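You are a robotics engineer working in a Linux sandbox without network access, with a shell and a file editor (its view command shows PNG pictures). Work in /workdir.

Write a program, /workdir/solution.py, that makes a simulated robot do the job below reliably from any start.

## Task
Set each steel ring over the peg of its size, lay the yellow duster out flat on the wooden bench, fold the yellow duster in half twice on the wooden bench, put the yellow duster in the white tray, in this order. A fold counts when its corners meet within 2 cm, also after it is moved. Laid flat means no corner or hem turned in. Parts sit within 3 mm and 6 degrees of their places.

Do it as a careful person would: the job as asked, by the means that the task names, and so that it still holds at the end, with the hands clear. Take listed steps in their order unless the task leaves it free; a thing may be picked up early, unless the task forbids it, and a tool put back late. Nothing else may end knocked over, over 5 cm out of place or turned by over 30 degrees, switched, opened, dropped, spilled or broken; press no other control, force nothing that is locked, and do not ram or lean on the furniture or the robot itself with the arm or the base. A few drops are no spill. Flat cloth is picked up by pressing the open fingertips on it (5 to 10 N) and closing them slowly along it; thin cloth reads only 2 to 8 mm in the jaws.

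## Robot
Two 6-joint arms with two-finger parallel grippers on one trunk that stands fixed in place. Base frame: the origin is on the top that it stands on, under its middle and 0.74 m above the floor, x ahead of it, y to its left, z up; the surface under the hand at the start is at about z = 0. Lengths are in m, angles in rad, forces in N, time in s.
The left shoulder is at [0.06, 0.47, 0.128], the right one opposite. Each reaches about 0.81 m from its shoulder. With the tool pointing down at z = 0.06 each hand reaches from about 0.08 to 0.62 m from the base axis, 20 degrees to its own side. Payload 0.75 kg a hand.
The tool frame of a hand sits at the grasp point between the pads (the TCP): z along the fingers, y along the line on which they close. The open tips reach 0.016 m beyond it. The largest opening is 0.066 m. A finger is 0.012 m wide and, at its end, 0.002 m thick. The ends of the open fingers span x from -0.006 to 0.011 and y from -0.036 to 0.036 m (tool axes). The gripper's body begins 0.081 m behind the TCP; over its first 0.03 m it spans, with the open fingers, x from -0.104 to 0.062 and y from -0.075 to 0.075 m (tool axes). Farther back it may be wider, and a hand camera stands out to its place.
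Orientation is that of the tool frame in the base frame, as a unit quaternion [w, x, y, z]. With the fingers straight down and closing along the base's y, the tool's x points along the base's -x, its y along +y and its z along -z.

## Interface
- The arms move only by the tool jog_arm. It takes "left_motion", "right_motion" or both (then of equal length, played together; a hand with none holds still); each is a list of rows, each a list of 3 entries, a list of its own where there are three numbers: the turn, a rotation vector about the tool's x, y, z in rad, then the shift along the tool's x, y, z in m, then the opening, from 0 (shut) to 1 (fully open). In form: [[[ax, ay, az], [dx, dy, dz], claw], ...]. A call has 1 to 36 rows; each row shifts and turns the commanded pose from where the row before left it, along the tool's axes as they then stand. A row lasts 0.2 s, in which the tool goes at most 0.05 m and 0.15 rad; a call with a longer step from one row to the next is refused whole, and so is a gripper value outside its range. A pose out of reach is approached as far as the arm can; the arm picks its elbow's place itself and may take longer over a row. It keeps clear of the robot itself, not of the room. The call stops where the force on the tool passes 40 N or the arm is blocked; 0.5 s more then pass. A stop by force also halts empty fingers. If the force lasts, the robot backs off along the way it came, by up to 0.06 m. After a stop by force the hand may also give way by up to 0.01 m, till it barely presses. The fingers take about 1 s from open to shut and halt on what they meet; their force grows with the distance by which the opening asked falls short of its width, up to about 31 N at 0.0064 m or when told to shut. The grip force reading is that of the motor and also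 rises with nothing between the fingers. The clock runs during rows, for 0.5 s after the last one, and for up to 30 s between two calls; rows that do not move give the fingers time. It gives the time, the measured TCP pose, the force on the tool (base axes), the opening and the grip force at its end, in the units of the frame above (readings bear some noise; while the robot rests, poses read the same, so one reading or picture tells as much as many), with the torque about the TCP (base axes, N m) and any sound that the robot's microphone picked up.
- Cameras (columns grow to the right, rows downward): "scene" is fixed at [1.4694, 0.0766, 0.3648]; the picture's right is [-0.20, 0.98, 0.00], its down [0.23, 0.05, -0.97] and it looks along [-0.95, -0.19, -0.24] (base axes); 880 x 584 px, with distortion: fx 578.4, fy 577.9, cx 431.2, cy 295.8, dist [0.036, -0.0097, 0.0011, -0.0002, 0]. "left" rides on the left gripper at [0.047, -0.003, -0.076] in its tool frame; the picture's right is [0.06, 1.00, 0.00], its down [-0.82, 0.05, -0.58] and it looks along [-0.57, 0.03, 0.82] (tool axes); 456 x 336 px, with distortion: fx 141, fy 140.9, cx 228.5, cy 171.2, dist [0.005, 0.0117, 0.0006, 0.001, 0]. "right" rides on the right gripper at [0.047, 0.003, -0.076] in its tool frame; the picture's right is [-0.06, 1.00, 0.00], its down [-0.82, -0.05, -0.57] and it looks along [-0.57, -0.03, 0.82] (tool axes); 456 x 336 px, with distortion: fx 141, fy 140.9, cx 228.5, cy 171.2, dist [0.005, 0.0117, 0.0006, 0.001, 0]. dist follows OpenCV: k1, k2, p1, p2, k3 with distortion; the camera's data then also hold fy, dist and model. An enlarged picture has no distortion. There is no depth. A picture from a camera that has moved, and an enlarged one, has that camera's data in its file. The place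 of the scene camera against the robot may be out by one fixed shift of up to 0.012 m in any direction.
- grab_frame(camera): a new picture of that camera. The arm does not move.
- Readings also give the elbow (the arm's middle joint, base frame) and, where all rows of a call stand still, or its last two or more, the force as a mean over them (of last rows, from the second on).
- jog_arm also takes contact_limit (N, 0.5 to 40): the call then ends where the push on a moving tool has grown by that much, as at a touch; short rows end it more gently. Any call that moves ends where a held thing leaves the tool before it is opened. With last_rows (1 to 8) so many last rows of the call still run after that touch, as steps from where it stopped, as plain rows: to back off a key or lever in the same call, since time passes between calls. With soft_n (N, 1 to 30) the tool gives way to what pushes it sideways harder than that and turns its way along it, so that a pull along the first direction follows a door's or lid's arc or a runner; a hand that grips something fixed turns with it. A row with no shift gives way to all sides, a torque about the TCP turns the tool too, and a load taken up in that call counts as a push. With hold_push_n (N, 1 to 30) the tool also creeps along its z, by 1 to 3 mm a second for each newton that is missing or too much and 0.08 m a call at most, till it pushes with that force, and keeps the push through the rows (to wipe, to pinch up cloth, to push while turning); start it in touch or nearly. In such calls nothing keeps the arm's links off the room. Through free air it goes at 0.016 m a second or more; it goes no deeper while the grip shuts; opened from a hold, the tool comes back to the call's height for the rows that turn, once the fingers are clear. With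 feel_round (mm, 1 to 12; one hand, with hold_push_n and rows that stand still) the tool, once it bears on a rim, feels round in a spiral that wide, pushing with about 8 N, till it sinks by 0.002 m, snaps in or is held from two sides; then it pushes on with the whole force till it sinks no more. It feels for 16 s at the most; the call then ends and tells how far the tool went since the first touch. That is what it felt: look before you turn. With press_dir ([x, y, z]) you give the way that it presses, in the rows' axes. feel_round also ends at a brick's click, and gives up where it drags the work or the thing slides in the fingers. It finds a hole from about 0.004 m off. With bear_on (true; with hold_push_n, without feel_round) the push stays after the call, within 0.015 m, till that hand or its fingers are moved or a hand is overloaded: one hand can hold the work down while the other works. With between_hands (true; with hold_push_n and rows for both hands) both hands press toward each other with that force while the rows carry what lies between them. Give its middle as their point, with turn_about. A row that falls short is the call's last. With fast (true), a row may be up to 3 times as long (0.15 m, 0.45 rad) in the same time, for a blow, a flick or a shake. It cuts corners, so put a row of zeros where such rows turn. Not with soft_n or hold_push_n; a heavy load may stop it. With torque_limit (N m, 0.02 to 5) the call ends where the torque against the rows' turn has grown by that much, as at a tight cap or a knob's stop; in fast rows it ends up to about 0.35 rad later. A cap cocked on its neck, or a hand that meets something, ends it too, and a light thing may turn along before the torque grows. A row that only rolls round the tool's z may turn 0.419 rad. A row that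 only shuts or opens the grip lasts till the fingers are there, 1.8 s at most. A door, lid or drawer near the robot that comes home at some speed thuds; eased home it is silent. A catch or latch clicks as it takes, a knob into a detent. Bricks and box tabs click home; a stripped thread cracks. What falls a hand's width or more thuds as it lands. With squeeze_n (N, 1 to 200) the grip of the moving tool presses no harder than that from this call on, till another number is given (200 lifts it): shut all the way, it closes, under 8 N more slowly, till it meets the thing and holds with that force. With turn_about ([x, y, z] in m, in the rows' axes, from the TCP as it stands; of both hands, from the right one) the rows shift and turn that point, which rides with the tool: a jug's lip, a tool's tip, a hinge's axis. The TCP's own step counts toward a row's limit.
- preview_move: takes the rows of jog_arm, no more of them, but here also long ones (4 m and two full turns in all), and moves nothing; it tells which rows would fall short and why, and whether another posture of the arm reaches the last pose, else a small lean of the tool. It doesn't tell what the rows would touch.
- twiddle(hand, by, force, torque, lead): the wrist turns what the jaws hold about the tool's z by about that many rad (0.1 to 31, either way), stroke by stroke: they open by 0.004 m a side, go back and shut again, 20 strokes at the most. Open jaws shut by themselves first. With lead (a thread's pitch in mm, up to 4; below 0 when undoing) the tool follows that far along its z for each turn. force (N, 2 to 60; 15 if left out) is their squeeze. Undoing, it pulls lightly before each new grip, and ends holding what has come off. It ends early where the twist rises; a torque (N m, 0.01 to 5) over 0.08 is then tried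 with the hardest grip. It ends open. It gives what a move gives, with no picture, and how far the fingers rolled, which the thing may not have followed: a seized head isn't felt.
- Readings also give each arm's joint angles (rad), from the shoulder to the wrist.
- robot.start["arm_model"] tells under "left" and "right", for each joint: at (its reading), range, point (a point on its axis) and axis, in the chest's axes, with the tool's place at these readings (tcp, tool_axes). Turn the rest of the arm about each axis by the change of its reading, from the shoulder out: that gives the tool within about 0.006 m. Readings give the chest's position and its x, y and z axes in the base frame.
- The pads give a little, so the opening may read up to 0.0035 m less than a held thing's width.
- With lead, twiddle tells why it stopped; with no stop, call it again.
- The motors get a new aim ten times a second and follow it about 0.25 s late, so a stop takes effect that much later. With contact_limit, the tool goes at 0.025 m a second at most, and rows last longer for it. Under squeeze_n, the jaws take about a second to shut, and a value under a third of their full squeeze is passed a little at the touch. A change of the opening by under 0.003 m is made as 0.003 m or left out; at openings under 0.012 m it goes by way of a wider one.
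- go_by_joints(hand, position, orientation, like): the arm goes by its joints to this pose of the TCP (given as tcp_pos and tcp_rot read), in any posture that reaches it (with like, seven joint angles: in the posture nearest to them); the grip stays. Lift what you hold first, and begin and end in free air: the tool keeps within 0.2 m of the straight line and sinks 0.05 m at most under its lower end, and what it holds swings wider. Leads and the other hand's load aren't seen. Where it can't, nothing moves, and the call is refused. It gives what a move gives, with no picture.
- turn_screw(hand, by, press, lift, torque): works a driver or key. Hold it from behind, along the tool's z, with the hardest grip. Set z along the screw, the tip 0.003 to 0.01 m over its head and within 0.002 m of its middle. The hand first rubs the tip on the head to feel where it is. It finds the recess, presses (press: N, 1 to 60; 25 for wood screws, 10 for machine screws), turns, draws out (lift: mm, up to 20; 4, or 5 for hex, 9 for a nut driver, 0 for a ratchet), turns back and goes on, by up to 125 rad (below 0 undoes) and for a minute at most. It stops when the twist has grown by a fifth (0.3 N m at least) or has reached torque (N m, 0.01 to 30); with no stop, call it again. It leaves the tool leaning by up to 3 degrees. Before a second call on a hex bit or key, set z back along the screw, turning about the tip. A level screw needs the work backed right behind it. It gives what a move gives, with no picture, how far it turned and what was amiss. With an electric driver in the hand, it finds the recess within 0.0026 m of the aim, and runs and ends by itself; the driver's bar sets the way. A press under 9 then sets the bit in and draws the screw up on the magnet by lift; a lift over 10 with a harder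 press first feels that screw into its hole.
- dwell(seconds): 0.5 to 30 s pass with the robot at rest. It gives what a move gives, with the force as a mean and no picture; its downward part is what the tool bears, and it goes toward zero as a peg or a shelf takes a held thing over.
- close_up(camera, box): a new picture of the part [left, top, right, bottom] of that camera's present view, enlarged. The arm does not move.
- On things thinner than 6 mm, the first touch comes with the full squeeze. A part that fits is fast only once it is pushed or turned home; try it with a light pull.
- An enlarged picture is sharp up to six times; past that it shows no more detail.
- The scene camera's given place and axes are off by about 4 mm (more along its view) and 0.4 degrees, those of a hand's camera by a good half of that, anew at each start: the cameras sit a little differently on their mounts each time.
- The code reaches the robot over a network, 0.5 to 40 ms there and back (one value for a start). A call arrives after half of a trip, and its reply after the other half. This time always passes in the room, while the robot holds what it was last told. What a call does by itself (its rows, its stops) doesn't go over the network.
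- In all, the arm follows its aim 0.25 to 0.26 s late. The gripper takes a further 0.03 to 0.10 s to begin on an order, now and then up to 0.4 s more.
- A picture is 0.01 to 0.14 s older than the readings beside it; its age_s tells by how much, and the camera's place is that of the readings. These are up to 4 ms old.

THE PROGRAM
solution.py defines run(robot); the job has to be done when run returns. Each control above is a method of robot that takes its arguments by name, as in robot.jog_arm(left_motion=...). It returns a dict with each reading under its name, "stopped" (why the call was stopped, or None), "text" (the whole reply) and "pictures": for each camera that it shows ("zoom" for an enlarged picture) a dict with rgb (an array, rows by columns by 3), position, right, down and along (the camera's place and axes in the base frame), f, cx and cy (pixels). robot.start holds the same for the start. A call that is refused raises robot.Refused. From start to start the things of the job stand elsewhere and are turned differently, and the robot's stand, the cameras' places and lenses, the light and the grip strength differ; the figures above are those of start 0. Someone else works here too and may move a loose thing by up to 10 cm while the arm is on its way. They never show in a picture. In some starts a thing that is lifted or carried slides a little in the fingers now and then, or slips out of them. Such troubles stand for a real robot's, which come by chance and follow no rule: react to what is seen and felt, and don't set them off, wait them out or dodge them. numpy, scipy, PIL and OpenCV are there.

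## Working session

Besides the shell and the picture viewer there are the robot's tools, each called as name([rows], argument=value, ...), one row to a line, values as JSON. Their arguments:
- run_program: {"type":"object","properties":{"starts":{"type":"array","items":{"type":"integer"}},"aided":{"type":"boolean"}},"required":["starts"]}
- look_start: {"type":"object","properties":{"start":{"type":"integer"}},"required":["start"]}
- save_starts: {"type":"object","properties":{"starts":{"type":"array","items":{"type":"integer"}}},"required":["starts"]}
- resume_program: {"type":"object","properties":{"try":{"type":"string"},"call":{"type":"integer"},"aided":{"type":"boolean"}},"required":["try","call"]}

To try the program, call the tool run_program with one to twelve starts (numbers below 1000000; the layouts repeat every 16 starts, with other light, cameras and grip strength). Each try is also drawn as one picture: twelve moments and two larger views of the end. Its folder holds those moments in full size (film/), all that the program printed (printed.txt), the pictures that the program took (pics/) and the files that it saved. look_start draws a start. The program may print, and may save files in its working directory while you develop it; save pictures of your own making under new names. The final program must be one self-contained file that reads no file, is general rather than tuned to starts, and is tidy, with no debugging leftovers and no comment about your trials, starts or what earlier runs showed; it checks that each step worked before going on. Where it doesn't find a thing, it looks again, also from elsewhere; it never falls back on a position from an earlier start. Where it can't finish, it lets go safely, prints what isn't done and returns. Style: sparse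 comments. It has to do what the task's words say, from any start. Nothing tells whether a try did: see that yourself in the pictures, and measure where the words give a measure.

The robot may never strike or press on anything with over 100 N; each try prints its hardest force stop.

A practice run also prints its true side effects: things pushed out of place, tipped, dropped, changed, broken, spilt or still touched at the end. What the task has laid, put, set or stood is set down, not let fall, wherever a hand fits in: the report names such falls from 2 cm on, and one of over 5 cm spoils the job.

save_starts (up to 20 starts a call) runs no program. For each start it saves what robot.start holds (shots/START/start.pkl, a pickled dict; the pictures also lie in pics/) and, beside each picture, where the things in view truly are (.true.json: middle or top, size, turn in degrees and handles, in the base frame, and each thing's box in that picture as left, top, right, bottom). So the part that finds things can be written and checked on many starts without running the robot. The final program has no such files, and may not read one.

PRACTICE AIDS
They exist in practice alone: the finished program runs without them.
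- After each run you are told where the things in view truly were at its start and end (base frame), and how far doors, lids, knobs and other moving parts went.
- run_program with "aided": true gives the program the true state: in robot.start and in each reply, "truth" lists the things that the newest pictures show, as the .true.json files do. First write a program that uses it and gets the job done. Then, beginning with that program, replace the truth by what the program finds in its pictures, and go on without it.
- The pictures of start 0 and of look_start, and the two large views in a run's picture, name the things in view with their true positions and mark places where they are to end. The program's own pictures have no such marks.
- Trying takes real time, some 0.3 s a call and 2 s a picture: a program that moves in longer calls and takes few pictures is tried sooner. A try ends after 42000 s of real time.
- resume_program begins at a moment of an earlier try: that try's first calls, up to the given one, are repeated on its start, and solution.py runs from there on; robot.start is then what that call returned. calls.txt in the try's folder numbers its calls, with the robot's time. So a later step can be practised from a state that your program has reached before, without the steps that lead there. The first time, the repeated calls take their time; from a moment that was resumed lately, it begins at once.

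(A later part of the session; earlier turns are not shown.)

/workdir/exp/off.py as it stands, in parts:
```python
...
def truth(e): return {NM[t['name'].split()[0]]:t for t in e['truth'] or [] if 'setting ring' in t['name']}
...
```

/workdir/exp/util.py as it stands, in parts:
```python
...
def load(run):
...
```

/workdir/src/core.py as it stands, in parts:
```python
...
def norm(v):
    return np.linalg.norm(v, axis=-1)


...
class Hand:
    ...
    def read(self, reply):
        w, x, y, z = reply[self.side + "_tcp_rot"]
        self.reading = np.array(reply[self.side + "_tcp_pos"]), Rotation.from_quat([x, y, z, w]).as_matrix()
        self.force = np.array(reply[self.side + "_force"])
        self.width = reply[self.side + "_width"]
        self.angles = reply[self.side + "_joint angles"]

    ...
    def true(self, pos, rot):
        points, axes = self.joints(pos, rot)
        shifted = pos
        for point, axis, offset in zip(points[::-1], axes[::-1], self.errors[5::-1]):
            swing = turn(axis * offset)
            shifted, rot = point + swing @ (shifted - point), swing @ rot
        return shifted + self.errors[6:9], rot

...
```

```bash
cd /workdir; cat src/core.py
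```

```text
from contextlib import contextmanager, suppress
from itertools import permutations

import cv2
import numpy as np
from scipy.ndimage import gaussian_filter1d, maximum_filter
from scipy.optimize import least_squares
from scipy.spatial.transform import Rotation

UP = np.array([0.0, 0.0, 1.0])
DOWN = np.diag([-1.0, 1.0, -1.0])
TIP = 0.016
JAW = 0.066
TILT, ROLL, BOTH = (1, 0), (0, 1), (1, 1)
UPPER_ARM, FOREARM, WRIST = 0.306, 0.3, 0.2
# Expected errors of an arm: six joint offsets, its base's shift, its camera's turn and shift.
ARM_ERRORS = np.r_[[0.011] * 3, [0.035] * 3, [0.004] * 3, [0.005] * 3, [0.002] * 3]
# How far each joint rests from its command: by its load, and to either side by its friction.
SAG = np.array([0.0, 0.018, 0.003, 0.0, 0.004, 0.002])
PLAY = np.array([0.007, 0.022, 0.025, 0.02, 0.014, 0.013])
# Balls that cover a gripper: their places in tool axes and their radii.
BULK = np.array([[0, 0.022, -0.015, 0.025], [0, -0.022, -0.015, 0.025], [0, 0.038, -0.085, 0.038], [0, -0.038, -0.085, 0.038],
                 [0.025, 0, -0.09, 0.038], [-0.07, 0, -0.1, 0.036], [0, 0, -0.15, 0.05]])


class Trouble(Exception):
    """A step could not be done."""


def turn(vector):
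    return Rotation.from_rotvec(vector).as_matrix()


def turn_of(matrix):
    return Rotation.from_matrix(matrix).as_rotvec()


def norm(v):
    return np.linalg.norm(v, axis=-1)


def unit(v):
    return v / np.maximum(norm(v), 1e-9)[..., None]


def limited(v, length):
    return v * length / max(length, norm(v))


def wrap(angle):
    return (angle + np.pi) % (2 * np.pi) - np.pi


def heading(v):
    return np.arctan2(v[1], v[0])


def level(angle):
    return np.array([np.cos(angle), np.sin(angle), 0.0])


def at(point, z):
    return np.array([point[0], point[1], z])


def moved(pose, shift):
    return np.r_[pose[:3] + shift, pose[3:]]


def axes_of(pose):
    """Tool axes of a pose [x, y, z, yaw, tilt, roll]; tilt points the fingers ahead."""
    return Rotation.from_euler("ZYX", [pose[3], -pose[4], pose[5]]).as_matrix() @ DOWN


def eye(distance, angle=0.09):
    """A point in the hand camera's clear view, in tool axes."""
    return np.array([0.047 - distance * np.sin(angle), 0.0, distance * np.cos(angle) - 0.076])


def room(ours, theirs):
    return (norm(ours[:, None, :3] - theirs[:, :3]) - ours[:, None, 3] - theirs[:, 3]).min()


class Hand:
    """One arm. Poses are true ones; `errors` ties them to what the motors read."""

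    def __init__(self, side, start):
        self.side = side
        self.sign = 1 if side == "left" else -1
        self.shoulder = np.array(start["chest position"]) + start["arm_model"][side]["point"][1]
        self.errors = np.zeros(len(ARM_ERRORS))
        self.read(start)
        self.sent = self.reading
        self.home = [*self.angles[:6], 0.0]
        self.adrift = False
        self.grip = 1.0
        self.lens = start["pictures"][side]
        pos, rot = self.reading
        axes = np.c_[self.lens["right"], self.lens["down"], self.lens["along"]]
        self.mount = (self.lens["position"] - pos) @ rot, Rotation.from_matrix(rot.T @ axes).as_matrix()

    def read(self, reply):
        w, x, y, z = reply[self.side + "_tcp_rot"]
        self.reading = np.array(reply[self.side + "_tcp_pos"]), Rotation.from_quat([x, y, z, w]).as_matrix()
        self.force = np.array(reply[self.side + "_force"])
        self.width = reply[self.side + "_width"]
        self.angles = reply[self.side + "_joint angles"]

    def joints(self, pos, rot):
        """Points and axes of the six joints."""
        wrist = pos - WRIST * rot[:, 2]
        span = wrist - self.shoulder
        side = level(heading(span) + np.pi / 2)
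        lift = np.arccos(min(1.0, (UPPER_ARM ** 2 + span @ span - FOREARM ** 2) / (2 * UPPER_ARM * norm(span))))
        elbow = self.shoulder + UPPER_ARM * turn(-lift * side) @ unit(span)
        fore = unit(wrist - elbow)
        return (np.array([self.shoulder, self.shoulder, elbow, wrist, wrist, wrist]),
                np.array([UP, side, side, fore, unit(np.cross(fore, rot[:, 2])), rot[:, 2]]))

    def true(self, pos, rot):
        points, axes = self.joints(pos, rot)
        shifted = pos
        for point, axis, offset in zip(points[::-1], axes[::-1], self.errors[5::-1]):
            swing = turn(axis * offset)
            shifted, rot = point + swing @ (shifted - point), swing @ rot
        return shifted + self.errors[6:9], rot

    def as_read(self, pose):
        wanted = axes_of(pose)
        pos, rot = pose[:3], wanted
        for _ in range(3):
            true_pos, true_rot = self.true(pos, rot)
            pos, rot = pos + pose[:3] - true_pos, wanted @ true_rot.T @ rot
        return pos, rot

    def pose_of(self, reading):
        pos, rot = self.true(*reading)
        yaw, pitch, roll = Rotation.from_matrix(rot @ DOWN).as_euler("ZYX")
        return np.r_[pos, self.bearing(pos) + wrap(yaw - self.bearing(pos)), -pitch, roll]

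    @property
    def now(self):
        return self.pose_of(self.reading)

    @property
    def aim(self):
        return self.pose_of(self.sent)

    @property
    def tips(self):
        pos, rot = self.true(*self.reading)
        return pos + TIP * rot[:, 2]

    @property
    def rest(self):
        return self.pose(np.array([0.3, 0.33 * self.sign, 0.23]))

    def camera(self, reading):
        pos, rot = self.true(*reading)
        return pos + rot @ (self.mount[0] + self.errors[12:]), rot @ turn(self.errors[9:12]) @ self.mount[1]

    def bearing(self, point):
        return heading(np.asarray(point)[:2] - self.shoulder[:2])

    def reaches(self, pose, spare=0.012):
        pos, rot = self.as_read(pose)
        points, axes = self.joints(pos, rot)
        return (norm(points[3] - self.shoulder) < UPPER_ARM + FOREARM - spare
                and points[2, 2] - self.shoulder[2] > 0.048 + spare
                and axes[3] @ axes[5] > np.cos(2.19 - 6 * spare))

    def pose(self, point, yaw=None, tilt=0.0, spot=(0.0, 0.0, 0.0), spare=0.012, roll=0.0, give=TILT):
        """A pose with the tool's spot at the point, which gives in tilt or roll as far as the reach needs."""
        bearing = self.bearing(point)
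        yaw = bearing if yaw is None else bearing + wrap(yaw - bearing)
        way = unit(level(bearing - yaw)[:2] * give)
        for extra in np.arange(0, 1.3, 0.04):
            pose = np.r_[point, yaw, np.array([tilt, roll]) + extra * way]
            pose[:3] -= axes_of(pose) @ spot
            if self.reaches(pose, spare):
                return pose
        raise Trouble(f"the {self.side} hand does not reach {np.round(point, 2)}")

    def balls(self, pose):
        """[x, y, z, radius] of balls that cover the gripper and the forearm."""
        rot = axes_of(pose)
        elbow, wrist = self.joints(pose[:3], rot)[0][2:4]
        return np.r_[np.c_[pose[:3] + BULK[:, :3] @ rot.T, BULK[:, 3]], np.c_[np.linspace(wrist, elbow, 6), np.full(6, 0.05)]]

    def rates(self, pose):
        """Change of the pose with each joint."""
        points, axes = self.joints(*self.as_read(pose))
        angles = np.c_[UP, -level(pose[3] + np.pi / 2), -axes_of(pose)[:, 0]]
        return np.r_[np.cross(axes, pose[:3] - points).T, np.linalg.solve(angles, axes.T)]

    def row(self, pose, grip):
        """The row from the commanded pose to this one, drawn in where it lies beyond the arm's length."""
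        last_pos, last_rot = self.sent
        pos, rot = self.as_read(pose)
        span = pos - WRIST * rot[:, 2] - self.shoulder
        furthest = np.sqrt(max(0.01, (UPPER_ARM + FOREARM - 0.0015) ** 2 - span[2] ** 2))
        pos = pos - max(0.0, norm(span[:2]) - furthest) * level(heading(span))
        swing, step = limited(turn_of(last_rot.T @ rot), 0.149), limited((pos - last_pos) @ last_rot, 0.0495)
        self.sent, self.grip = (last_pos + last_rot @ step, last_rot @ turn(swing)), float(grip)
        return [swing.tolist(), step.tolist(), self.grip]


class Body:
    """Moves the hands, keeps track of their commanded poses and takes their pictures."""

    def __init__(self, robot):
        self.robot = robot
        self.left = Hand("left", robot.start)
        self.right = Hand("right", robot.start)
        self.hands = (self.left, self.right)
        self.stopped = False

    def other(self, hand):
        return self.right if hand is self.left else self.left

    def note(self, reply):
        for hand in self.hands:
            hand.read(reply)
        return reply

    def play(self, tracks, **options):
        """Runs {hand: [(pose, grip), ...]}, a row an entry. False if it did not run as asked."""
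        for first in range(0, len(next(iter(tracks.values()))), 36):
            rows = {hand.side + "_motion": [hand.row(*step) for step in track[first:first + 36]]
                    for hand, track in tracks.items()}
            try:
                reply = self.note(self.robot.jog_arm(**rows, **options))
            except self.robot.Refused as refusal:
                for hand in tracks:
                    hand.sent, hand.adrift = hand.reading, True
                raise Trouble(f"a move was refused: {refusal}") from None
            dev_note(self, reply, rows, options)  # dev
            self.stopped = bool(reply["stopped"])
            if self.stopped or "out of reach" in reply["text"]:
                lost = [hand for hand in tracks if self.stopped or norm((hand.now - hand.aim)[:3]) > 0.03]
                for hand in tracks:
                    hand.adrift = True
                    hand.sent = hand.reading if hand in lost else hand.sent
                if lost:
                    return False
        return True

    def anchor(self, hand, pose, like):
        """Goes by the joints, which also makes the arm's commanded pose known again after a stop."""
        pos, rot = hand.as_read(pose)
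        orientation = np.roll(Rotation.from_matrix(rot).as_quat(), 1).tolist()
        with suppress(self.robot.Refused):
            reply = self.note(self.robot.go_by_joints(hand=hand.side, position=pos.tolist(), orientation=orientation, like=like))
            hand.sent, hand.adrift = (pos, rot), False
            dev_note(self, reply)  # dev

    def move(self, goals, speed=0.22, grip=None, hold=0, **options):
        """Moves {hand: pose or list of poses} together on straight legs."""
        paths = {hand: np.vstack([hand.aim, poses]) for hand, poses in goals.items()}
        tracks = {hand: [] for hand in goals}
        for leg in range(1, len(next(iter(paths.values())))):
            steps = [path[leg] - path[leg - 1] for path in paths.values()]
            rows = int(max(max(norm(step[:3]) / (0.2 * speed), norm(step[3:]) / 0.125) for step in steps)) + 1
            for hand, path in paths.items():
                opening = hand.grip if grip is None else min(1.0, grip / JAW)
                tracks[hand] += [(pose, opening) for pose in np.linspace(path[leg - 1], path[leg], rows + 1)[1:]]
        return self.play({hand: track + track[-1:] * hold for hand, track in tracks.items()}, **options)

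    def shift(self, hand, shift, **options):
        return self.move({hand: moved(hand.aim, shift)}, **options)

    def rise(self, hand, z):
        """Goes straight up until the readings show the height."""
        for _ in range(3):
            if hand.now[2] < z:
                self.shift(hand, (z + 0.015 - hand.now[2]) * UP, speed=0.1)

    def turns(self, legs):
        """Who goes when: both hands at once, or one after the other where that leaves them more room."""
        if len(legs) == 1:
            return [legs]
        left, right = ([hand.balls(pose) for pose in np.linspace(*legs[hand][:2], 9)] for hand in self.hands)
        rooms = np.array([[room(ours, theirs) for theirs in right] for ours in left])
        orders = [(rooms.diagonal().min() + 0.005, [self.hands]),
                  (min(rooms[:, 0].min(), rooms[-1].min()), [[self.left], [self.right]]),
                  (min(rooms[0].min(), rooms[:, -1].min()), [[self.right], [self.left]])]
        if orders[0][0] < 0.03: log('   rooms', [round(o[0] * 1000) for o in orders])  # dev
        return max(orders, key=lambda order: min(order[0], 0.03))[1]

    def travel(self, goals, height=0.09, **options):
        """Goes to {hand: pose} at no less than the height, and makes up for a stop on the way."""
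        def raised(pose):
            return moved(pose, max(0.0, height - pose[2]) * UP)

        for _ in range(3):
            for hand in goals:
                if abs(hand.angles[4]) > 2.3 or hand.angles[5] < 0:
                    log('UNWIND', hand.side, hand.angles)  # dev
                    self.anchor(hand, hand.pose(at(hand.shoulder + 0.4 * level(hand.bearing(hand.now)), 0.24)), hand.home)
            legs = {hand: [raised(hand.aim), raised(goal), goal] for hand, goal in goals.items()}
            for hands in self.turns(legs):
                if not self.move({hand: legs[hand] for hand in hands}, **options):
                    break
            if all(norm((hand.now - goal)[:3]) < 0.03 for hand, goal in goals.items()):
                for hand, goal in goals.items():
                    if hand.adrift and goal[2] > 0.085:
                        self.anchor(hand, goal, hand.angles)
                return
            for hand in goals:
                hand.sent, hand.adrift = hand.reading, True
        raise Trouble("an arm is held up")

    def alone(self, hand, goal, height, **options):
        """Travels with one hand while the other gets out of the way."""
        other = self.other(hand)
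        if other.sign * other.aim[1] > 0.3:
            self.travel({hand: goal}, height, **options)
        elif hand.width < hand.grip * JAW + 0.005:
            self.travel({other: other.rest, hand: goal}, height, **options)
        else:
            self.travel({other: other.rest})
            self.travel({hand: goal}, height, **options)

    def ease(self, goals, tolerance, way=-UP, **options):
        """Arrives at {hand: pose} with each joint's friction taken up for going on that way."""
        leads, backs = {}, {}
        for hand, goal in goals.items():
            rates = hand.rates(goal)
            onward = np.linalg.solve(rates, [*way, 0, 0, 0])
            ways = np.where(onward < -0.1, -1.0, 1.0)
            leads[hand] = rates @ (ways * PLAY - SAG)
            backs[hand] = -rates @ (2.4 * ways * PLAY + 0.006 * onward)
        for _ in range(3):
            self.move({hand: [goal + leads[hand] + share * backs[hand] for share in (1.2, 0.25)]
                       for hand, goal in goals.items()}, speed=0.14, **options)
            self.move({hand: goal + hand.aim - hand.now for hand, goal in goals.items()}, speed=0.05)
            leads = {hand: hand.aim - hand.now for hand in goals}
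            for hand, goal in goals.items(): log('   ease', (hand.now - goal) * 1000)  # dev
            if all(norm((hand.now - goal)[:3] * [1, 1, 0.3]) < tolerance for hand, goal in goals.items()):
                return True
        return False

    def picture(self, hand, point, zoom):
        """An enlarged picture from the hand's camera, centred on the point as far as it can be."""
        pos, rot = hand.camera(hand.reading)
        local = (point - pos) @ rot
        size = np.array(hand.lens["rgb"].shape[1::-1])
        middle = hand.lens["f"] * local[:2] / max(local[2], 0.01) + [hand.lens["cx"], hand.lens["cy"]]
        corner = np.clip(middle - size / zoom / 2, 0, size - size / zoom)
        box = np.r_[corner, corner + size / zoom].astype(int).tolist()
        reply = self.robot.close_up(camera=hand.side, box=box)
        dev_pic(reply, hand.side, box, self)  # dev
        return View(reply["pictures"]["zoom"], hand)
```

```bash
cd /workdir; cat src/dev.py; cat exp/off.py; grep -n "ring   *12\|12:" runs/032_start203/log.txt | head -20; grep -l "out of reach, approached" runs/03[012]*/log.txt | wc -l;  grep -c "out of reach, approached" runs/03[12]*/log.txt
```

```text
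import os, time, pickle, traceback
_LOG = open('log.txt', 'w', buffering=1)
_T0 = time.time()
DEV = {'truth': None, 'pics': 0, 't': 0, 'tag': '', 'n': 0}
START = int(os.getcwd().split('start')[-1].split('_')[0])
NAMES = {'eight': 8, 'twelve': 12, 'sixteen': 16, 'twenty': 20, 'twenty-four': 24, 'thirty': 30}
def log(*a):
    with np.printoptions(precision=4, suppress=True, linewidth=220):
        print(*a, file=_LOG)
def dev_note(body, r, rows=None, options=None):
    dev_merge(r); dt = r['time'] - DEV['t']; DEV['t'] = r['time']; DEV['n'] += 1
    DEV['read'] = {k: v for k, v in r.items() if k not in ('pictures', 'truth', 'text')}
    if time.time() - _T0 > DEV.get('limit', 1e9): raise SystemExit
    extra = [l[:200] for l in r['text'].split('\n') if not l.startswith(('left_', 'right_', 'chest', 'time', 'left joints allow', 'right joints allow', 'stops so far', 'truth'))]
    s = f"  [{time.time()-_T0:.0f}s t={r['time']:.1f} #{DEV['n']}]"
    for h in body.hands:
        if rows is None or h.side + '_motion' in rows:
            a = h.aim; e = (h.now - a) * 1000
            s += f" {h.side[0].upper()} {np.round(a,3).tolist()} e {np.round(e[:3],1).tolist()}{np.round(e[3:]).astype(int).tolist()} F {h.force.tolist()} w {h.width*1000:.1f}"
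    log(s, *extra)
    with open('moves.pkl', 'ab') as f:
        pickle.dump(dict(r={k: v for k, v in r.items() if k not in ('pictures', 'truth')}, sent={h.side: h.sent for h in body.hands}, rows=rows, options=options), f)
def dev_truth(name):
    T = [t for t in (DEV['truth'] or []) if name in t['name']]
    return T[0] if T else None
def dev_ring(bore):
    T = [t for t in (DEV['truth'] or []) if 'setting ring' in t['name'] and NAMES[t['name'].split()[0]] == bore]
    return T[0] if T else None
def dev_peg(bore):
    T = dev_truth('ring stand')
    return None if T is None else at(T['centre'], PEG_TOP) + [PEG_PLACE[bore] - 0.12, 0, 0]
def dev_cloth(tag=''):
    T = dev_truth('yellow duster')
    if T is None: return None
    c = np.array(T['own_corners'])
    log('DUSTER', tag, 'open', T['lies_open'], 'top', T['top_z'], 'own', T['own_corners'], 'sides', np.linalg.norm(c-np.roll(c,-1,0),axis=1).round(3), 'diag', np.linalg.norm(c[:2]-c[2:],axis=1).round(3))
    return T
def dev_pic(reply, name, box, body):
    p = list(reply['pictures'].values())[0]
    dev_merge(reply); DEV['n'] += 1
    e = dict(cam=name, box=box, tag=DEV['tag'], pic=dict(p, rgb=None), truth=reply.get('truth'), t=DEV['t'], n=DEV['pics'],
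             read=DEV.get('read'), png=cv2.imencode('.png', p['rgb'])[1].tobytes())
    if name != 'scene': e['errors'] = getattr(body, name).errors.copy()
    with open('log.pkl', 'ab') as f: pickle.dump(e, f)
    log('  pic', DEV['pics'], name, DEV['tag']); DEV['pics'] += 1
def dev_merge(r):
    DEV['truth'] = list({t['name']: t for t in (DEV['truth'] or []) + (r.get('truth') or [])}.values())
def dev_marks(R):
    log('MARKS stand', R.stand.place if R.stand else None, {b: (((m.place[:3] - dev_ring(b)['centre'] - [0, 0, .007]) * 1000).round().tolist() if dev_ring(b) else m.place[:3].round(3).tolist()) for b, m in R.loose.items()})
    for h in R.body.hands: log('   errors', h.side, (h.errors * 1000).round(1))
def dev_grasp(hand, ring, pose):
    T = dev_ring(ring.bore)
    log('GRASP', hand.side, ring.bore, ring.middle, 'tilt', round(np.degrees(ring.tilt)), 'swing', round(np.degrees(pose[3] - hand.bearing(pose))), 'tool', round(np.degrees(pose[4])), *([] if not T else ['err', ((ring.middle - T['centre']) * 1000).round(1), T['tilt']]))
def dev_held(hand, held, ring, peg):
    T = dev_ring(ring.bore); P = dev_peg(ring.bore); seen = Held(hand, ring)
    log('HELD', ring.bore, 'score', round(ring.score, 2), 'was', (held.middle * 1000).round(1), round(np.degrees(held.tilt), 1), 'seen', (seen.middle * 1000).round(1), round(np.degrees(seen.tilt), 1), 'lean', np.degrees(ring.lean).round(1),
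        *([] if not T or P is None else ['relerr', ((ring.middle - peg - T['centre'] + P) * 1000).round(1), 'ringz', round((ring.middle[2] - T['centre'][2]) * 1000, 1), 'tilt', T['tilt']]))
def dev_over(R, hand, held, peg):
    T = dev_ring(held.bore); P = dev_peg(held.bore)
    if T and P is not None: log('OVER', held.bore, ((T['centre'] - P) * 1000).round(1), T['tilt'])
def dev_placed(view, ring, peg):
    T = dev_ring(ring.bore); P = dev_peg(ring.bore)
    log('PLACED', ring.bore, 'score', round(ring.score, 2), 'off', ((view.ground(view.project(ring.top), SEAT + THICK) - peg) * 1000).round(1)[:2], 'z', round(ring.top[2] * 1000, 1), 'tilt', round(np.degrees(ring.tilt), 1), *([] if not T or P is None else ['true', ((T['centre'] - P) * 1000).round(1), T['tilt']]))
def dev_scene(body, P, zoom, tag):
    ref = body.robot.start['pictures']['scene']; q = (np.array(P) - ref['position']) @ np.array([ref['right'], ref['down'], ref['along']]).T
    size = np.array(ref['rgb'].shape[1::-1]); c = np.clip(ref['f'] * q[:2] / q[2] + [ref['cx'], ref['cy']] - size / zoom / 2, 0, size - size / zoom)
    box = np.r_[c, c + size / zoom].astype(int).tolist(); DEV['tag'] = tag
    dev_pic(body.robot.close_up(camera='scene', box=box), 'scene', box, body)
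DEV.update(step='', lays=0)
V = {}
def dev_cloth(tag=''):
    T = dev_truth('yellow duster')
    if T is None: return None
    c = np.array(T['own_corners'])
    log('DUSTER', tag, 'open', T['lies_open'], 'top', T['top_z'], 'own', (c * 1000).round().astype(int).tolist(), 'sides', (np.linalg.norm(c-np.roll(c,-1,0),axis=1) * 1000).round().astype(int), 'diag', (np.linalg.norm(c[:2]-c[2:],axis=1) * 1000).round().astype(int))
    return T
def dev_sheet(D, sheet):
    c = sheet.squared()
    log('SHEET', f"t={DEV['t']:.0f} folds", D.folds, 'sm', int(D.smoothed), 'area %.3f' % sheet.area, sheet.whole, 'box', (sides(sheet.frame())[:2] * 1000).round(), 'sides', (sides(c) * 1000).round(), 'blunt', [round(float(k.flaw)) for k in c], 'all', [(int(k.tip[0] * 1000), int(k.tip[1] * 1000), round(float(k.flaw), 1)) for k in sheet.corners])
    dev_cloth('sheet')
    if D.folds or sheet.area > 0.9: dev_scene(D.body, sheet.middle, 2.6 + D.folds, f'state{D.folds}')
def dev_measure(D, sheet, rough, c):
    T = dev_truth('yellow duster'); P = np.array([k.tip for k in c]); extra = []
    if T and not D.folds:
        o = np.array(T['own_corners']); o = o[[norm(o - p).argmin() for p in P]]; d = (P - o)[:, :2]
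        extra = ['own', [int(norm(np.array(T['own_corners']) - p).argmin()) for p in P], 'z', (o[:, 2] * 1000).round().astype(int).tolist(), 'err', (d * 1000).round().astype(int).tolist()]
    log('MEASURE', D.folds, 'blunt', [round(float(k.flaw)) for k in c], 'sides', (sides(c) * 1000).round().astype(int).tolist(), 'dents', [round(sheet.hem(s).max() * 1000) for s in range(4)],
        'moved', ((P - [k.tip for k in rough])[:, :2] * 1000).round().astype(int).tolist(), *extra)
def dev_tamp(body, hand, corner):
    DEV['tag'] = 'tamp'; body.picture(hand, corner.tip + 0.01 * corner.inward, 2.0); T = dev_truth('yellow duster')
    if T: o = np.array(T['own_corners']); k = norm(o - corner.tip).argmin(); log('TAMP own', k, 'z', round(o[k, 2] * 1000))
def dev_tip(hand, guess, seen):
    log('TIP', DEV['tag'], hand.side, (guess.tip[:2] * 1000).round(), *([None] if seen is None else ['moved', ((seen.tip - guess.tip)[:2] * 1000).round(), 'in', round(np.degrees(heading(seen.inward))), 'flaw', round(seen.flaw, 1), getattr(seen, 'parts', np.zeros(1)).round(1)]))
def dev_pinch(body, hand, opening, info):
    DEV['tag'] = 'up ' + DEV['step']; body.picture(hand, hand.tips - 0.03 * UP, 2.2)
    log('PINCH', DEV['step'], hand.side, round(opening * 1000), info, 'w', round(hand.width * 1000, 1), 'OK' if hand.width > 0.0008 else 'FAIL')
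    T = dev_truth('yellow duster')
    if T: log('   corners from tips', ((np.array(T['own_corners']) - hand.tips) * 1000).round().astype(int).tolist())
def dev_down(body, poses):
    for h, p in poses.items(): log('DOWN', DEV['step'], h.side, ((h.now - p)[:3] * 1000).round(1), h.force, 'w', round(h.width * 1000, 1))
    dev_scene(body, np.mean([h.tips for h in poses], 0) + [0.05, 0, 0], 3, 'down ' + DEV['step']); dev_cloth('down ' + DEV['step'])
    if DEV['step'] == 'fold2': DEV['tag'] = 'land fold2'; body.picture(body.left, body.left.tips - [0.045, 0.02, 0.005], 1.8)
def dev_hang(body):
    tag = DEV['tag']; dev_scene(body, np.mean([h.tips for h in body.hands if h.grip < 0.1], 0) - 0.13 * UP, 2.2, 'hang ' + DEV['step']); dev_cloth('hang ' + DEV['step']); DEV['tag'] = tag
def dev_spread():
    T = dev_truth('yellow duster')
    if T is None: return 0
    c = np.array(T['own_corners']); return norm(c[:, None] - c).max()
def dev_packet(tag, body=None, point=None, *extra):
    if body is not None: dev_scene(body, point, 5, 'packet ' + tag)
    T = dev_truth('yellow duster')
    if T: log('PACKET', DEV['step'], tag, 'own', (np.array(T['own_corners']) * 1000).round().astype(int).tolist(), 'spread', round(dev_spread() * 1000), 'open', T['lies_open'], 'top', T['top_z'], *extra)
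def dev_excess(D, corner, excess, tag):
    hand = D.body.left; DEV['tag'] = 'zoom ' + tag; D.body.picture(hand, corner.tip + 0.015 * corner.inward, 4.5)
    dev_packet(tag, D.body, corner.tip + 0.05 * corner.inward, 'excess', (excess * 1000).round().astype(int).tolist(), 'leeway', round(D.leeway() * 1000, 1))
def dev_own():
    T = dev_truth('yellow duster'); return np.zeros((4, 3)) if T is None else np.array(T['own_corners'])
def dev_slide(D, tag, info):
    hand = D.body.left
    if tag != 'moved': dev_scene(D.body, hand.tips, 3.5, 'slide ' + tag)
    log('SLIDE', D.folds, tag, info, 'tips', (hand.tips * 1000).round(1), 'F', hand.force, 'own', (dev_own() * 1000).round().astype(int).tolist())
def dev_ends(D, corners, target, seen, end):
    log('ENDS over', [(c.tip[:2] * 1000).round().tolist() for c in corners], 'target', (target.tip * 1000).round(1), round(target.flaw), 'seen', (seen.tip * 1000).round(1), round(seen.flaw), 'end', (end * 1000).round(1), 'own', (dev_own() * 1000).round().astype(int).tolist())
def dev_jaws(D, tag, point):
    hand = D.body.left
    if tag == 'shut': DEV['tag'] = 'jaws ' + tag; D.body.picture(hand, hand.tips, 1.0)
    dev_scene(D.body, point, 6, 'edge ' + tag)
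    log('JAWS', tag, 'tips-point', ((hand.tips - point) * 1000).round(1), 'roll', round(hand.now[5], 3), 'w', round(hand.width * 1000, 1), 'F', hand.force, 'own', (dev_own() * 1000).round().astype(int).tolist())
def dev_clamp(D, end, held):
    log('PINCH fold2 left 60 held', ((held - end) * 1000).round(1), 'w', round(D.body.left.width * 1000, 1), 'OK')
def dev_late(body, tag, point, centre):
    dev_packet(tag, body, point); DEV['tag'] = tag + ' fold2'; body.picture(body.left, centre, 1.8)
"""offline helpers: exec(open('/workdir/exp/off.py').read())"""
import sys,time,os,pickle,json; sys.path.insert(0,'/workdir/exp')
from util import *
def log(*a): pass
exec(open('/workdir/src/core.py').read()+open('/workdir/src/see.py').read()+open('/workdir/src/sheet.py').read())
NM={'eight':8,'twelve':12,'sixteen':16,'twenty':20,'twenty-four':24,'thirty':30}
def truth(e): return {NM[t['name'].split()[0]]:t for t in e['truth'] or [] if 'setting ring' in t['name']}
def thing(e,name): return ([t for t in e['truth'] or [] if name in t['name']]+[None])[0]
def hands(s):
    st=pickle.load(open(f'/workdir/shots/{s%16}/start.pkl','rb')); return {k:Hand(k,st) for k in ('left','right')}
def view(e,H):
    h=H[e['cam']]; h.read(e['read'])
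    if 'errors' in e: h.errors=e['errors']
    return View(pic(e),h)
def dot(im,v,p,c=(0,255,0),r=3):
    for u in v.project(np.atleast_2d(p)): cv2.circle(im,(int(u[0]),int(u[1])),r,c,-1)
def drawn(v,s,scale=1):
    im=cv2.resize(v.rgb,None,fx=scale,fy=scale)
    cv2.polylines(im,[(v.project(s.outline)*scale).astype(np.int32)],True,(255,0,255),1)
    for c in s.corners:
        u=(v.project(c.tip)*scale).astype(int); w=(v.project(c.tip+c.inward*.02)*scale).astype(int); cv2.line(im,tuple(map(int,u)),tuple(map(int,w)),(0,0,255),2); cv2.putText(im,f'{c.flaw:.1f}',tuple(map(int,u)),0,.6,(0,0,0),2)
    return im
def middle_of(v): return v.ground(np.array(v.rgb.shape[1::-1])/2.,0.)
np.set_printoptions(precision=4,suppress=True,linewidth=200)
11:   pegs {30: 0.82, 24: 0.81, 20: 0.74, 16: 0.7, 12: 0.75, 8: 0.73}
43:   pegs {20: 0.84, 16: 0.82, 12: 0.81, 8: 0.7}
269:   pegs {30: 0.82, 24: 0.81, 20: 0.92, 16: 0.87, 12: 0.73, 8: 0.62}
314:   pegs {30: 0.83, 24: 0.92, 20: 0.92, 16: 0.87, 12: 0.74, 8: 0.62}
334:   pegs {20: 0.76, 16: 0.58, 12: 0.8, 8: 0.57}
336:MARKS stand [ 0.4113 -0.2969  0.043  -0.0017] {12: [-8.0, -107.0, 4.0]}
398:   pegs {30: 0.81, 24: 0.93, 20: 0.92, 16: 0.87, 12: 0.75, 8: 0.63}
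416:   pegs {24: 0.45, 20: 0.73, 16: 0.58, 12: 0.78, 8: 0.57}
499:MARKS stand [ 0.4115 -0.2967  0.0431 -0.0023] {12: [-892.0, 1026.0, 739.0]}
514:   pegs {30: 0.83, 24: 0.92, 20: 0.93, 16: 0.87, 12: 0.74, 8: 0.63}
532:   pegs {24: 0.4, 20: 0.72, 16: 0.59, 12: 0.79, 8: 0.58}
616:MARKS stand [ 0.4115 -0.2967  0.0431 -0.0024] {12: [-890.0, 1020.0, 744.0]}
632:   pegs {30: 0.8, 24: 0.92, 20: 0.91, 16: 0.87, 12: 0.74, 8: 0.61}
650:   pegs {24: 0.45, 20: 0.74, 16: 0.57, 12: 0.79, 8: 0.57}
733:MARKS stand [ 0.4116 -0.2967  0.0432 -0.0025] {12: [-891.0, 1029.0, 740.0]}
20
runs/031_start176/log.txt:0
runs/031_start177/log.txt:1
runs/031_start178/log.txt:0
runs/031_start179/log.txt:1
runs/031_start184/log.txt:0
runs/031_start185/log.txt:0
runs/031_start186/log.txt:2
runs/031_start187/log.txt:1
runs/031_start188/log.txt:2
runs/031_start189/log.txt:1
runs/031_start190/log.txt:0
runs/031_start191/log.txt:2
runs/032_start192/log.txt:0
runs/032_start193/log.txt:0
runs/032_start194/log.txt:0
runs/032_start195/log.txt:0
runs/032_start196/log.txt:1
runs/032_start197/log.txt:9
runs/032_start198/log.txt:5
runs/032_start199/log.txt:2
runs/032_start200/log.txt:2
runs/032_start201/log.txt:0
runs/032_start202/log.txt:10
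runs/032_start203/log.txt:9
```

```bash
cd /workdir; sed -n 300,337p runs/032_start203/log.txt | cut -c1-230; grep -h "out of reach, approached" runs/03[12]*/log.txt | sed 's/.*w [0-9.]* //' | cut -c1-200 | sed 's/row [0-9]*/row N/g; s/short by.*//' | sort | uniq -c | sort -rn | head -20
```

```text
   sunk [ 0.364  -0.3215 -7.7642 -4.5411  3.0883 -1.1797]
  [579s t=153.3 #151] R [0.468, -0.29, 0.05, 0.396, -0.004, 0.017] e [3.0, -7.0, 1.5][-2, 1, -18] F [1.2, 0.8, 2.9] w 46.8
   sunk [ -0.1362  -0.2925 -12.9657  -4.1913   3.093   -1.0201]
  [584s t=154.0 #152] R [0.468, -0.29, 0.045, 0.396, -0.004, 0.017] e [3.1, -6.8, 1.5][-2, 2, -16] F [1.4, 0.5, 2.3] w 46.8
   sunk [ -0.0459  -0.0634 -17.8746  -3.8799   3.453    1.0838]
  [589s t=155.0 #153] R [0.468, -0.29, 0.045, 0.396, -0.004, 0.017] e [3.0, -6.8, 1.2][-6, 2, -16] F [0.6, -0.7, 1.8] w 58.8
  [595s t=156.5 #154] R [0.465, -0.3, 0.119, 0.398, 0.2, 0.0] e [-0.2, -0.6, -6.6][4, -19, -12] F [8.4, 3.1, 0.4] w 58.8
  pic 47 right placed24
PLACED 24 score 0.95 off [-0.9 -0.8] z 39.3 tilt 0.3 true [  0.9   0.  -10. ] 0
  [607s t=159.9 #156] R [0.52, -0.297, 0.267, 1.3, 0.12, 0.0] e [-1.8, 1.1, -2.8][3, -15, -1] F [-12.3, -3.2, -7.2] w 66.0
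  pic 48 right survey
  pic 49 right spot
   ring 12 [ 0.4333 -0.2991  0.0279] 40 0.16
   survey misses [0.418  2.1501] 48
   pegs {30: 0.83, 24: 0.92, 20: 0.92, 16: 0.87, 12: 0.74, 8: 0.62}
   survey misses [0.457  2.1481] 54
MARKS stand [ 0.4113 -0.2969  0.043  -0.0012] {}
   errors left [-15.5   4.1   0.8  66.2  -7.2  37.5  -0.8  -2.6  -2.1  -1.4  -1.6   0.8  -0.6  -0.2   0.9]
   errors right [ 10.1  -3.   -0.8 -24.7  -0.9  -5.3   0.8   2.6  -3.7   1.5  -1.8  -0.8  -1.9   2.2   0.6]
  [622s t=163.6 #159] R [0.294, -0.152, 0.27, 0.3, -0.0, -0.0] e [2.2, 1.0, -8.5][0, -8, -27] F [6.4, 7.2, 4.6] w 66.0
  pic 50 right survey
  pic 51 right spot
   ring 12 [ 0.391  -0.4475  0.0287] 29 0.24
   survey misses [0.457  2.1481] 54
   pegs {}
   survey misses [0.457  2.1481] 54
MARKS stand [ 0.4113 -0.2969  0.043  -0.0012] {}
   errors left [-15.5   4.1   0.8  66.2  -7.2  37.5  -0.8  -2.6  -2.1  -1.4  -1.6   0.8  -0.6  -0.2   0.9]
   errors right [ 10.1  -3.   -0.8 -24.7  -0.9  -5.3   0.8   2.6  -3.7   1.5  -1.8  -0.8  -1.9   2.2   0.6]
  [633s t=166.5 #162] R [0.519, -0.2, 0.263, 0.532, 0.2, -0.0] e [-1.1, -0.9, -4.5][0, -17, -18] F [-12.3, -6.5, -6.5] w 66.0
  pic 52 right survey
  pic 53 right spot
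   ring 12 [ 0.7246 -0.3298  0.0182] 50 0.86
   survey misses [0.4562 2.148 ] 55
   pegs {20: 0.76, 16: 0.58, 12: 0.8, 8: 0.57}
   survey misses [0.5207 2.5762] 59
MARKS stand [ 0.4113 -0.2969  0.043  -0.0017] {12: [-8.0, -107.0, 4.0]}
   errors left [-15.5   4.    0.8  66.2  -6.9  37.6  -0.8  -2.6  -2.1  -1.4  -1.6   0.8  -0.6  -0.2   0.9]
     26 (row N: the arm can't take that pose from this posture; 
     15 (row N: joint 6 at its end (1 is at the shoulder); 
      6 (row N: the arm is stretched; 
      1 (row N: joint 2 at its end (1 is at the shoulder); 
```

```bash
cd /workdir; python3 - <<'E'
exec(open('exp/off.py').read())
L=load('runs/032_start203')
last=None
for e in L:
    t=truth(e).get(12)
    if t and (last is None or norm(np.array(t['centre'])-last)>0.002):
        print(e['n'],e['tag'],round(e['t']),t['centre'],t['tilt']); last=np.array(t['centre'])
for s in (11,):
    import glob
    for f in glob.glob(f'shots/{s}/pics/*scene*.true.json'):
        for t in json.load(open(f)) if isinstance(json.load(open(f)),list) else json.load(open(f)).get('things',[]):
            print(t['name'],t.get('centre'),t.get('size'))
E
python3 exp/util.py 3 520 'ring12#5[4-7]' runs/032_start203
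```

```text
Traceback (most recent call last):
  File "<stdin>", line 2, in <module>
  File "/workdir/exp/util.py", line 6, in load
    with open(run+'/log.pkl','rb') as f:
         ~~~~^^^^^^^^^^^^^^^^^^^^^
FileNotFoundError: [Errno 2] No such file or directory: '/workdir/runs/runs/032_start203/log.pkl'
```

```bash
cd /workdir; cat exp/util.py; python3 - <<'E'
exec(open('exp/off.py').read())
L=load('032_start203')
last=None
for e in L:
    t=truth(e).get(12)
    if t and (last is None or norm(np.array(t['centre'])-last)>0.002):
        print(e['n'],e['tag'],round(e['t']),t['centre'],t['tilt']); last=np.array(t['centre'])
import glob
for f in glob.glob(f'shots/11/pics/*scene*.true.json'):
    print(open(f).read()[:1800])
E
```

```text
import pickle, cv2, numpy as np, sys, glob, os
from PIL import Image, ImageDraw
def load(run):
    if not run.startswith('/'): run='/workdir/runs/'+run
    L=[]
    with open(run+'/log.pkl','rb') as f:
        while True:
            try: e=pickle.load(f)
            except Exception: break
            L.append(e)
    return L
def pic(e):
    return dict(e['pic'],rgb=cv2.imdecode(np.frombuffer(e['png'],np.uint8),1))
def grid(items,out='/tmp/a.png',cols=6,w=300,aspect=0.7):
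    if os.path.exists(out): os.remove(out)
    h=int(w*aspect); m=Image.new('RGB',(w*cols,h*((len(items)+cols-1)//cols)))
    for k,it in enumerate(items):
        if it is None: continue
        rgb,t=it; i=Image.fromarray(rgb); s=min(w/i.width,h/i.height); i=i.resize((int(i.width*s),int(i.height*s)),Image.LANCZOS); ImageDraw.Draw(i).text((3,3),t,fill=(0,255,0)); m.paste(i,(k%cols*w,k//cols*h))
    m.save(out)
if __name__=='__main__':
    # util.py cols w tagregex runs...
    import re
    cols,w,rx=int(sys.argv[1]),int(sys.argv[2]),sys.argv[3]; items=[]
    for r in sys.argv[4:]:
        r=os.path.basename(r.rstrip('/'))
        row=[(pic(e)['rgb'],f"{r.split('start')[-1]}:{e['n']} {e['tag']}") for e in load(r) if re.search(rx,e['tag']+'#'+str(e['n'])+'#'+e['cam'])]
        items+=row+([None]*(-len(row)%cols) if len(row)>cols//2 else [])
    grid(items,cols=cols,w=w)
0 survey 3 [0.732, -0.222, 0.007] 0
57 ring12 216 [1.64, -0.757, -0.733] 0
{"time_s": 0.0, "things": [{"name": "eight millimetre setting ring", "centre": [0.322, -0.122, 0.007], "size": [0.026, 0.026, 0.014], "yaw": -8.0, "tilt": 0, "foot_top_z": [0.0, 0.014], "box": [436, 249, 450, 261]}, {"name": "twelve millimetre setting ring", "centre": [0.732, -0.223, 0.007], "size": [0.03, 0.03, 0.014], "yaw": -33.0, "tilt": 0, "foot_top_z": [0.0, 0.014], "box": [564, 354, 587, 373]}, {"name": "sixteen millimetre setting ring", "centre": [0.519, -0.2, 0.017], "size": [0.035, 0.035, 0.014], "yaw": 149.0, "tilt": 0, "foot_top_z": [0.01, 0.024], "box": [474, 291, 496, 308]}, {"name": "twenty millimetre setting ring", "centre": [0.425, -0.09, 0.013], "size": [0.04, 0.04, 0.014], "yaw": 9.0, "tilt": 17, "foot_top_z": [0.0, 0.026], "box": [478, 258, 501, 271]}, {"name": "twenty-four millimetre setting ring", "centre": [0.335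, -0.227, 0.007], "size": [0.046, 0.046, 0.014], "yaw": 82.0, "tilt": 0, "foot_top_z": [0.0, 0.014], "box": [396, 265, 421, 281]}, {"name": "thirty millimetre setting ring", "centre": [0.565, -0.123, 0.017], "size": [0.052, 0.052, 0.014], "yaw": -40.0, "tilt": 0, "foot_top_z": [0.01, 0.024], "box": [518, 284, 549, 306]}, {"name": "yellow duster", "centre": [0.577, 0.086, 0.02], "corners": [[0.49, 0.098, 0.001], [0.529, 0.01, 0.003], [0.693, 0.12, 0.001], [0.58, 0.181, 0.005]], "top_z": 0.056, "own_corners": [[0.571, 0.008, 0.001], [0.49, 0.098, 0.001], [0.506, 0.135, 0.002], [0.693, 0.12, 0.001]], "lies_open": 0.26, "box": [558, 237, 674, 284]}, {"name": "wooden bench", "top": [0.335, -0.05, 0.0], "size": [1.18, 0.79], "yaw": 90.0}, {"name": "white tray", "top": [0.585, 0.354, 0.003], "size": [0.21, 0.21], "yaw": 93.0}, {"name": "blue t-shirt", "centre": [0.338, -0.522, 0.044], "corners": [[0.19, -0.457, 0.007], [0.237, -0.606, 0.002], [0.
```

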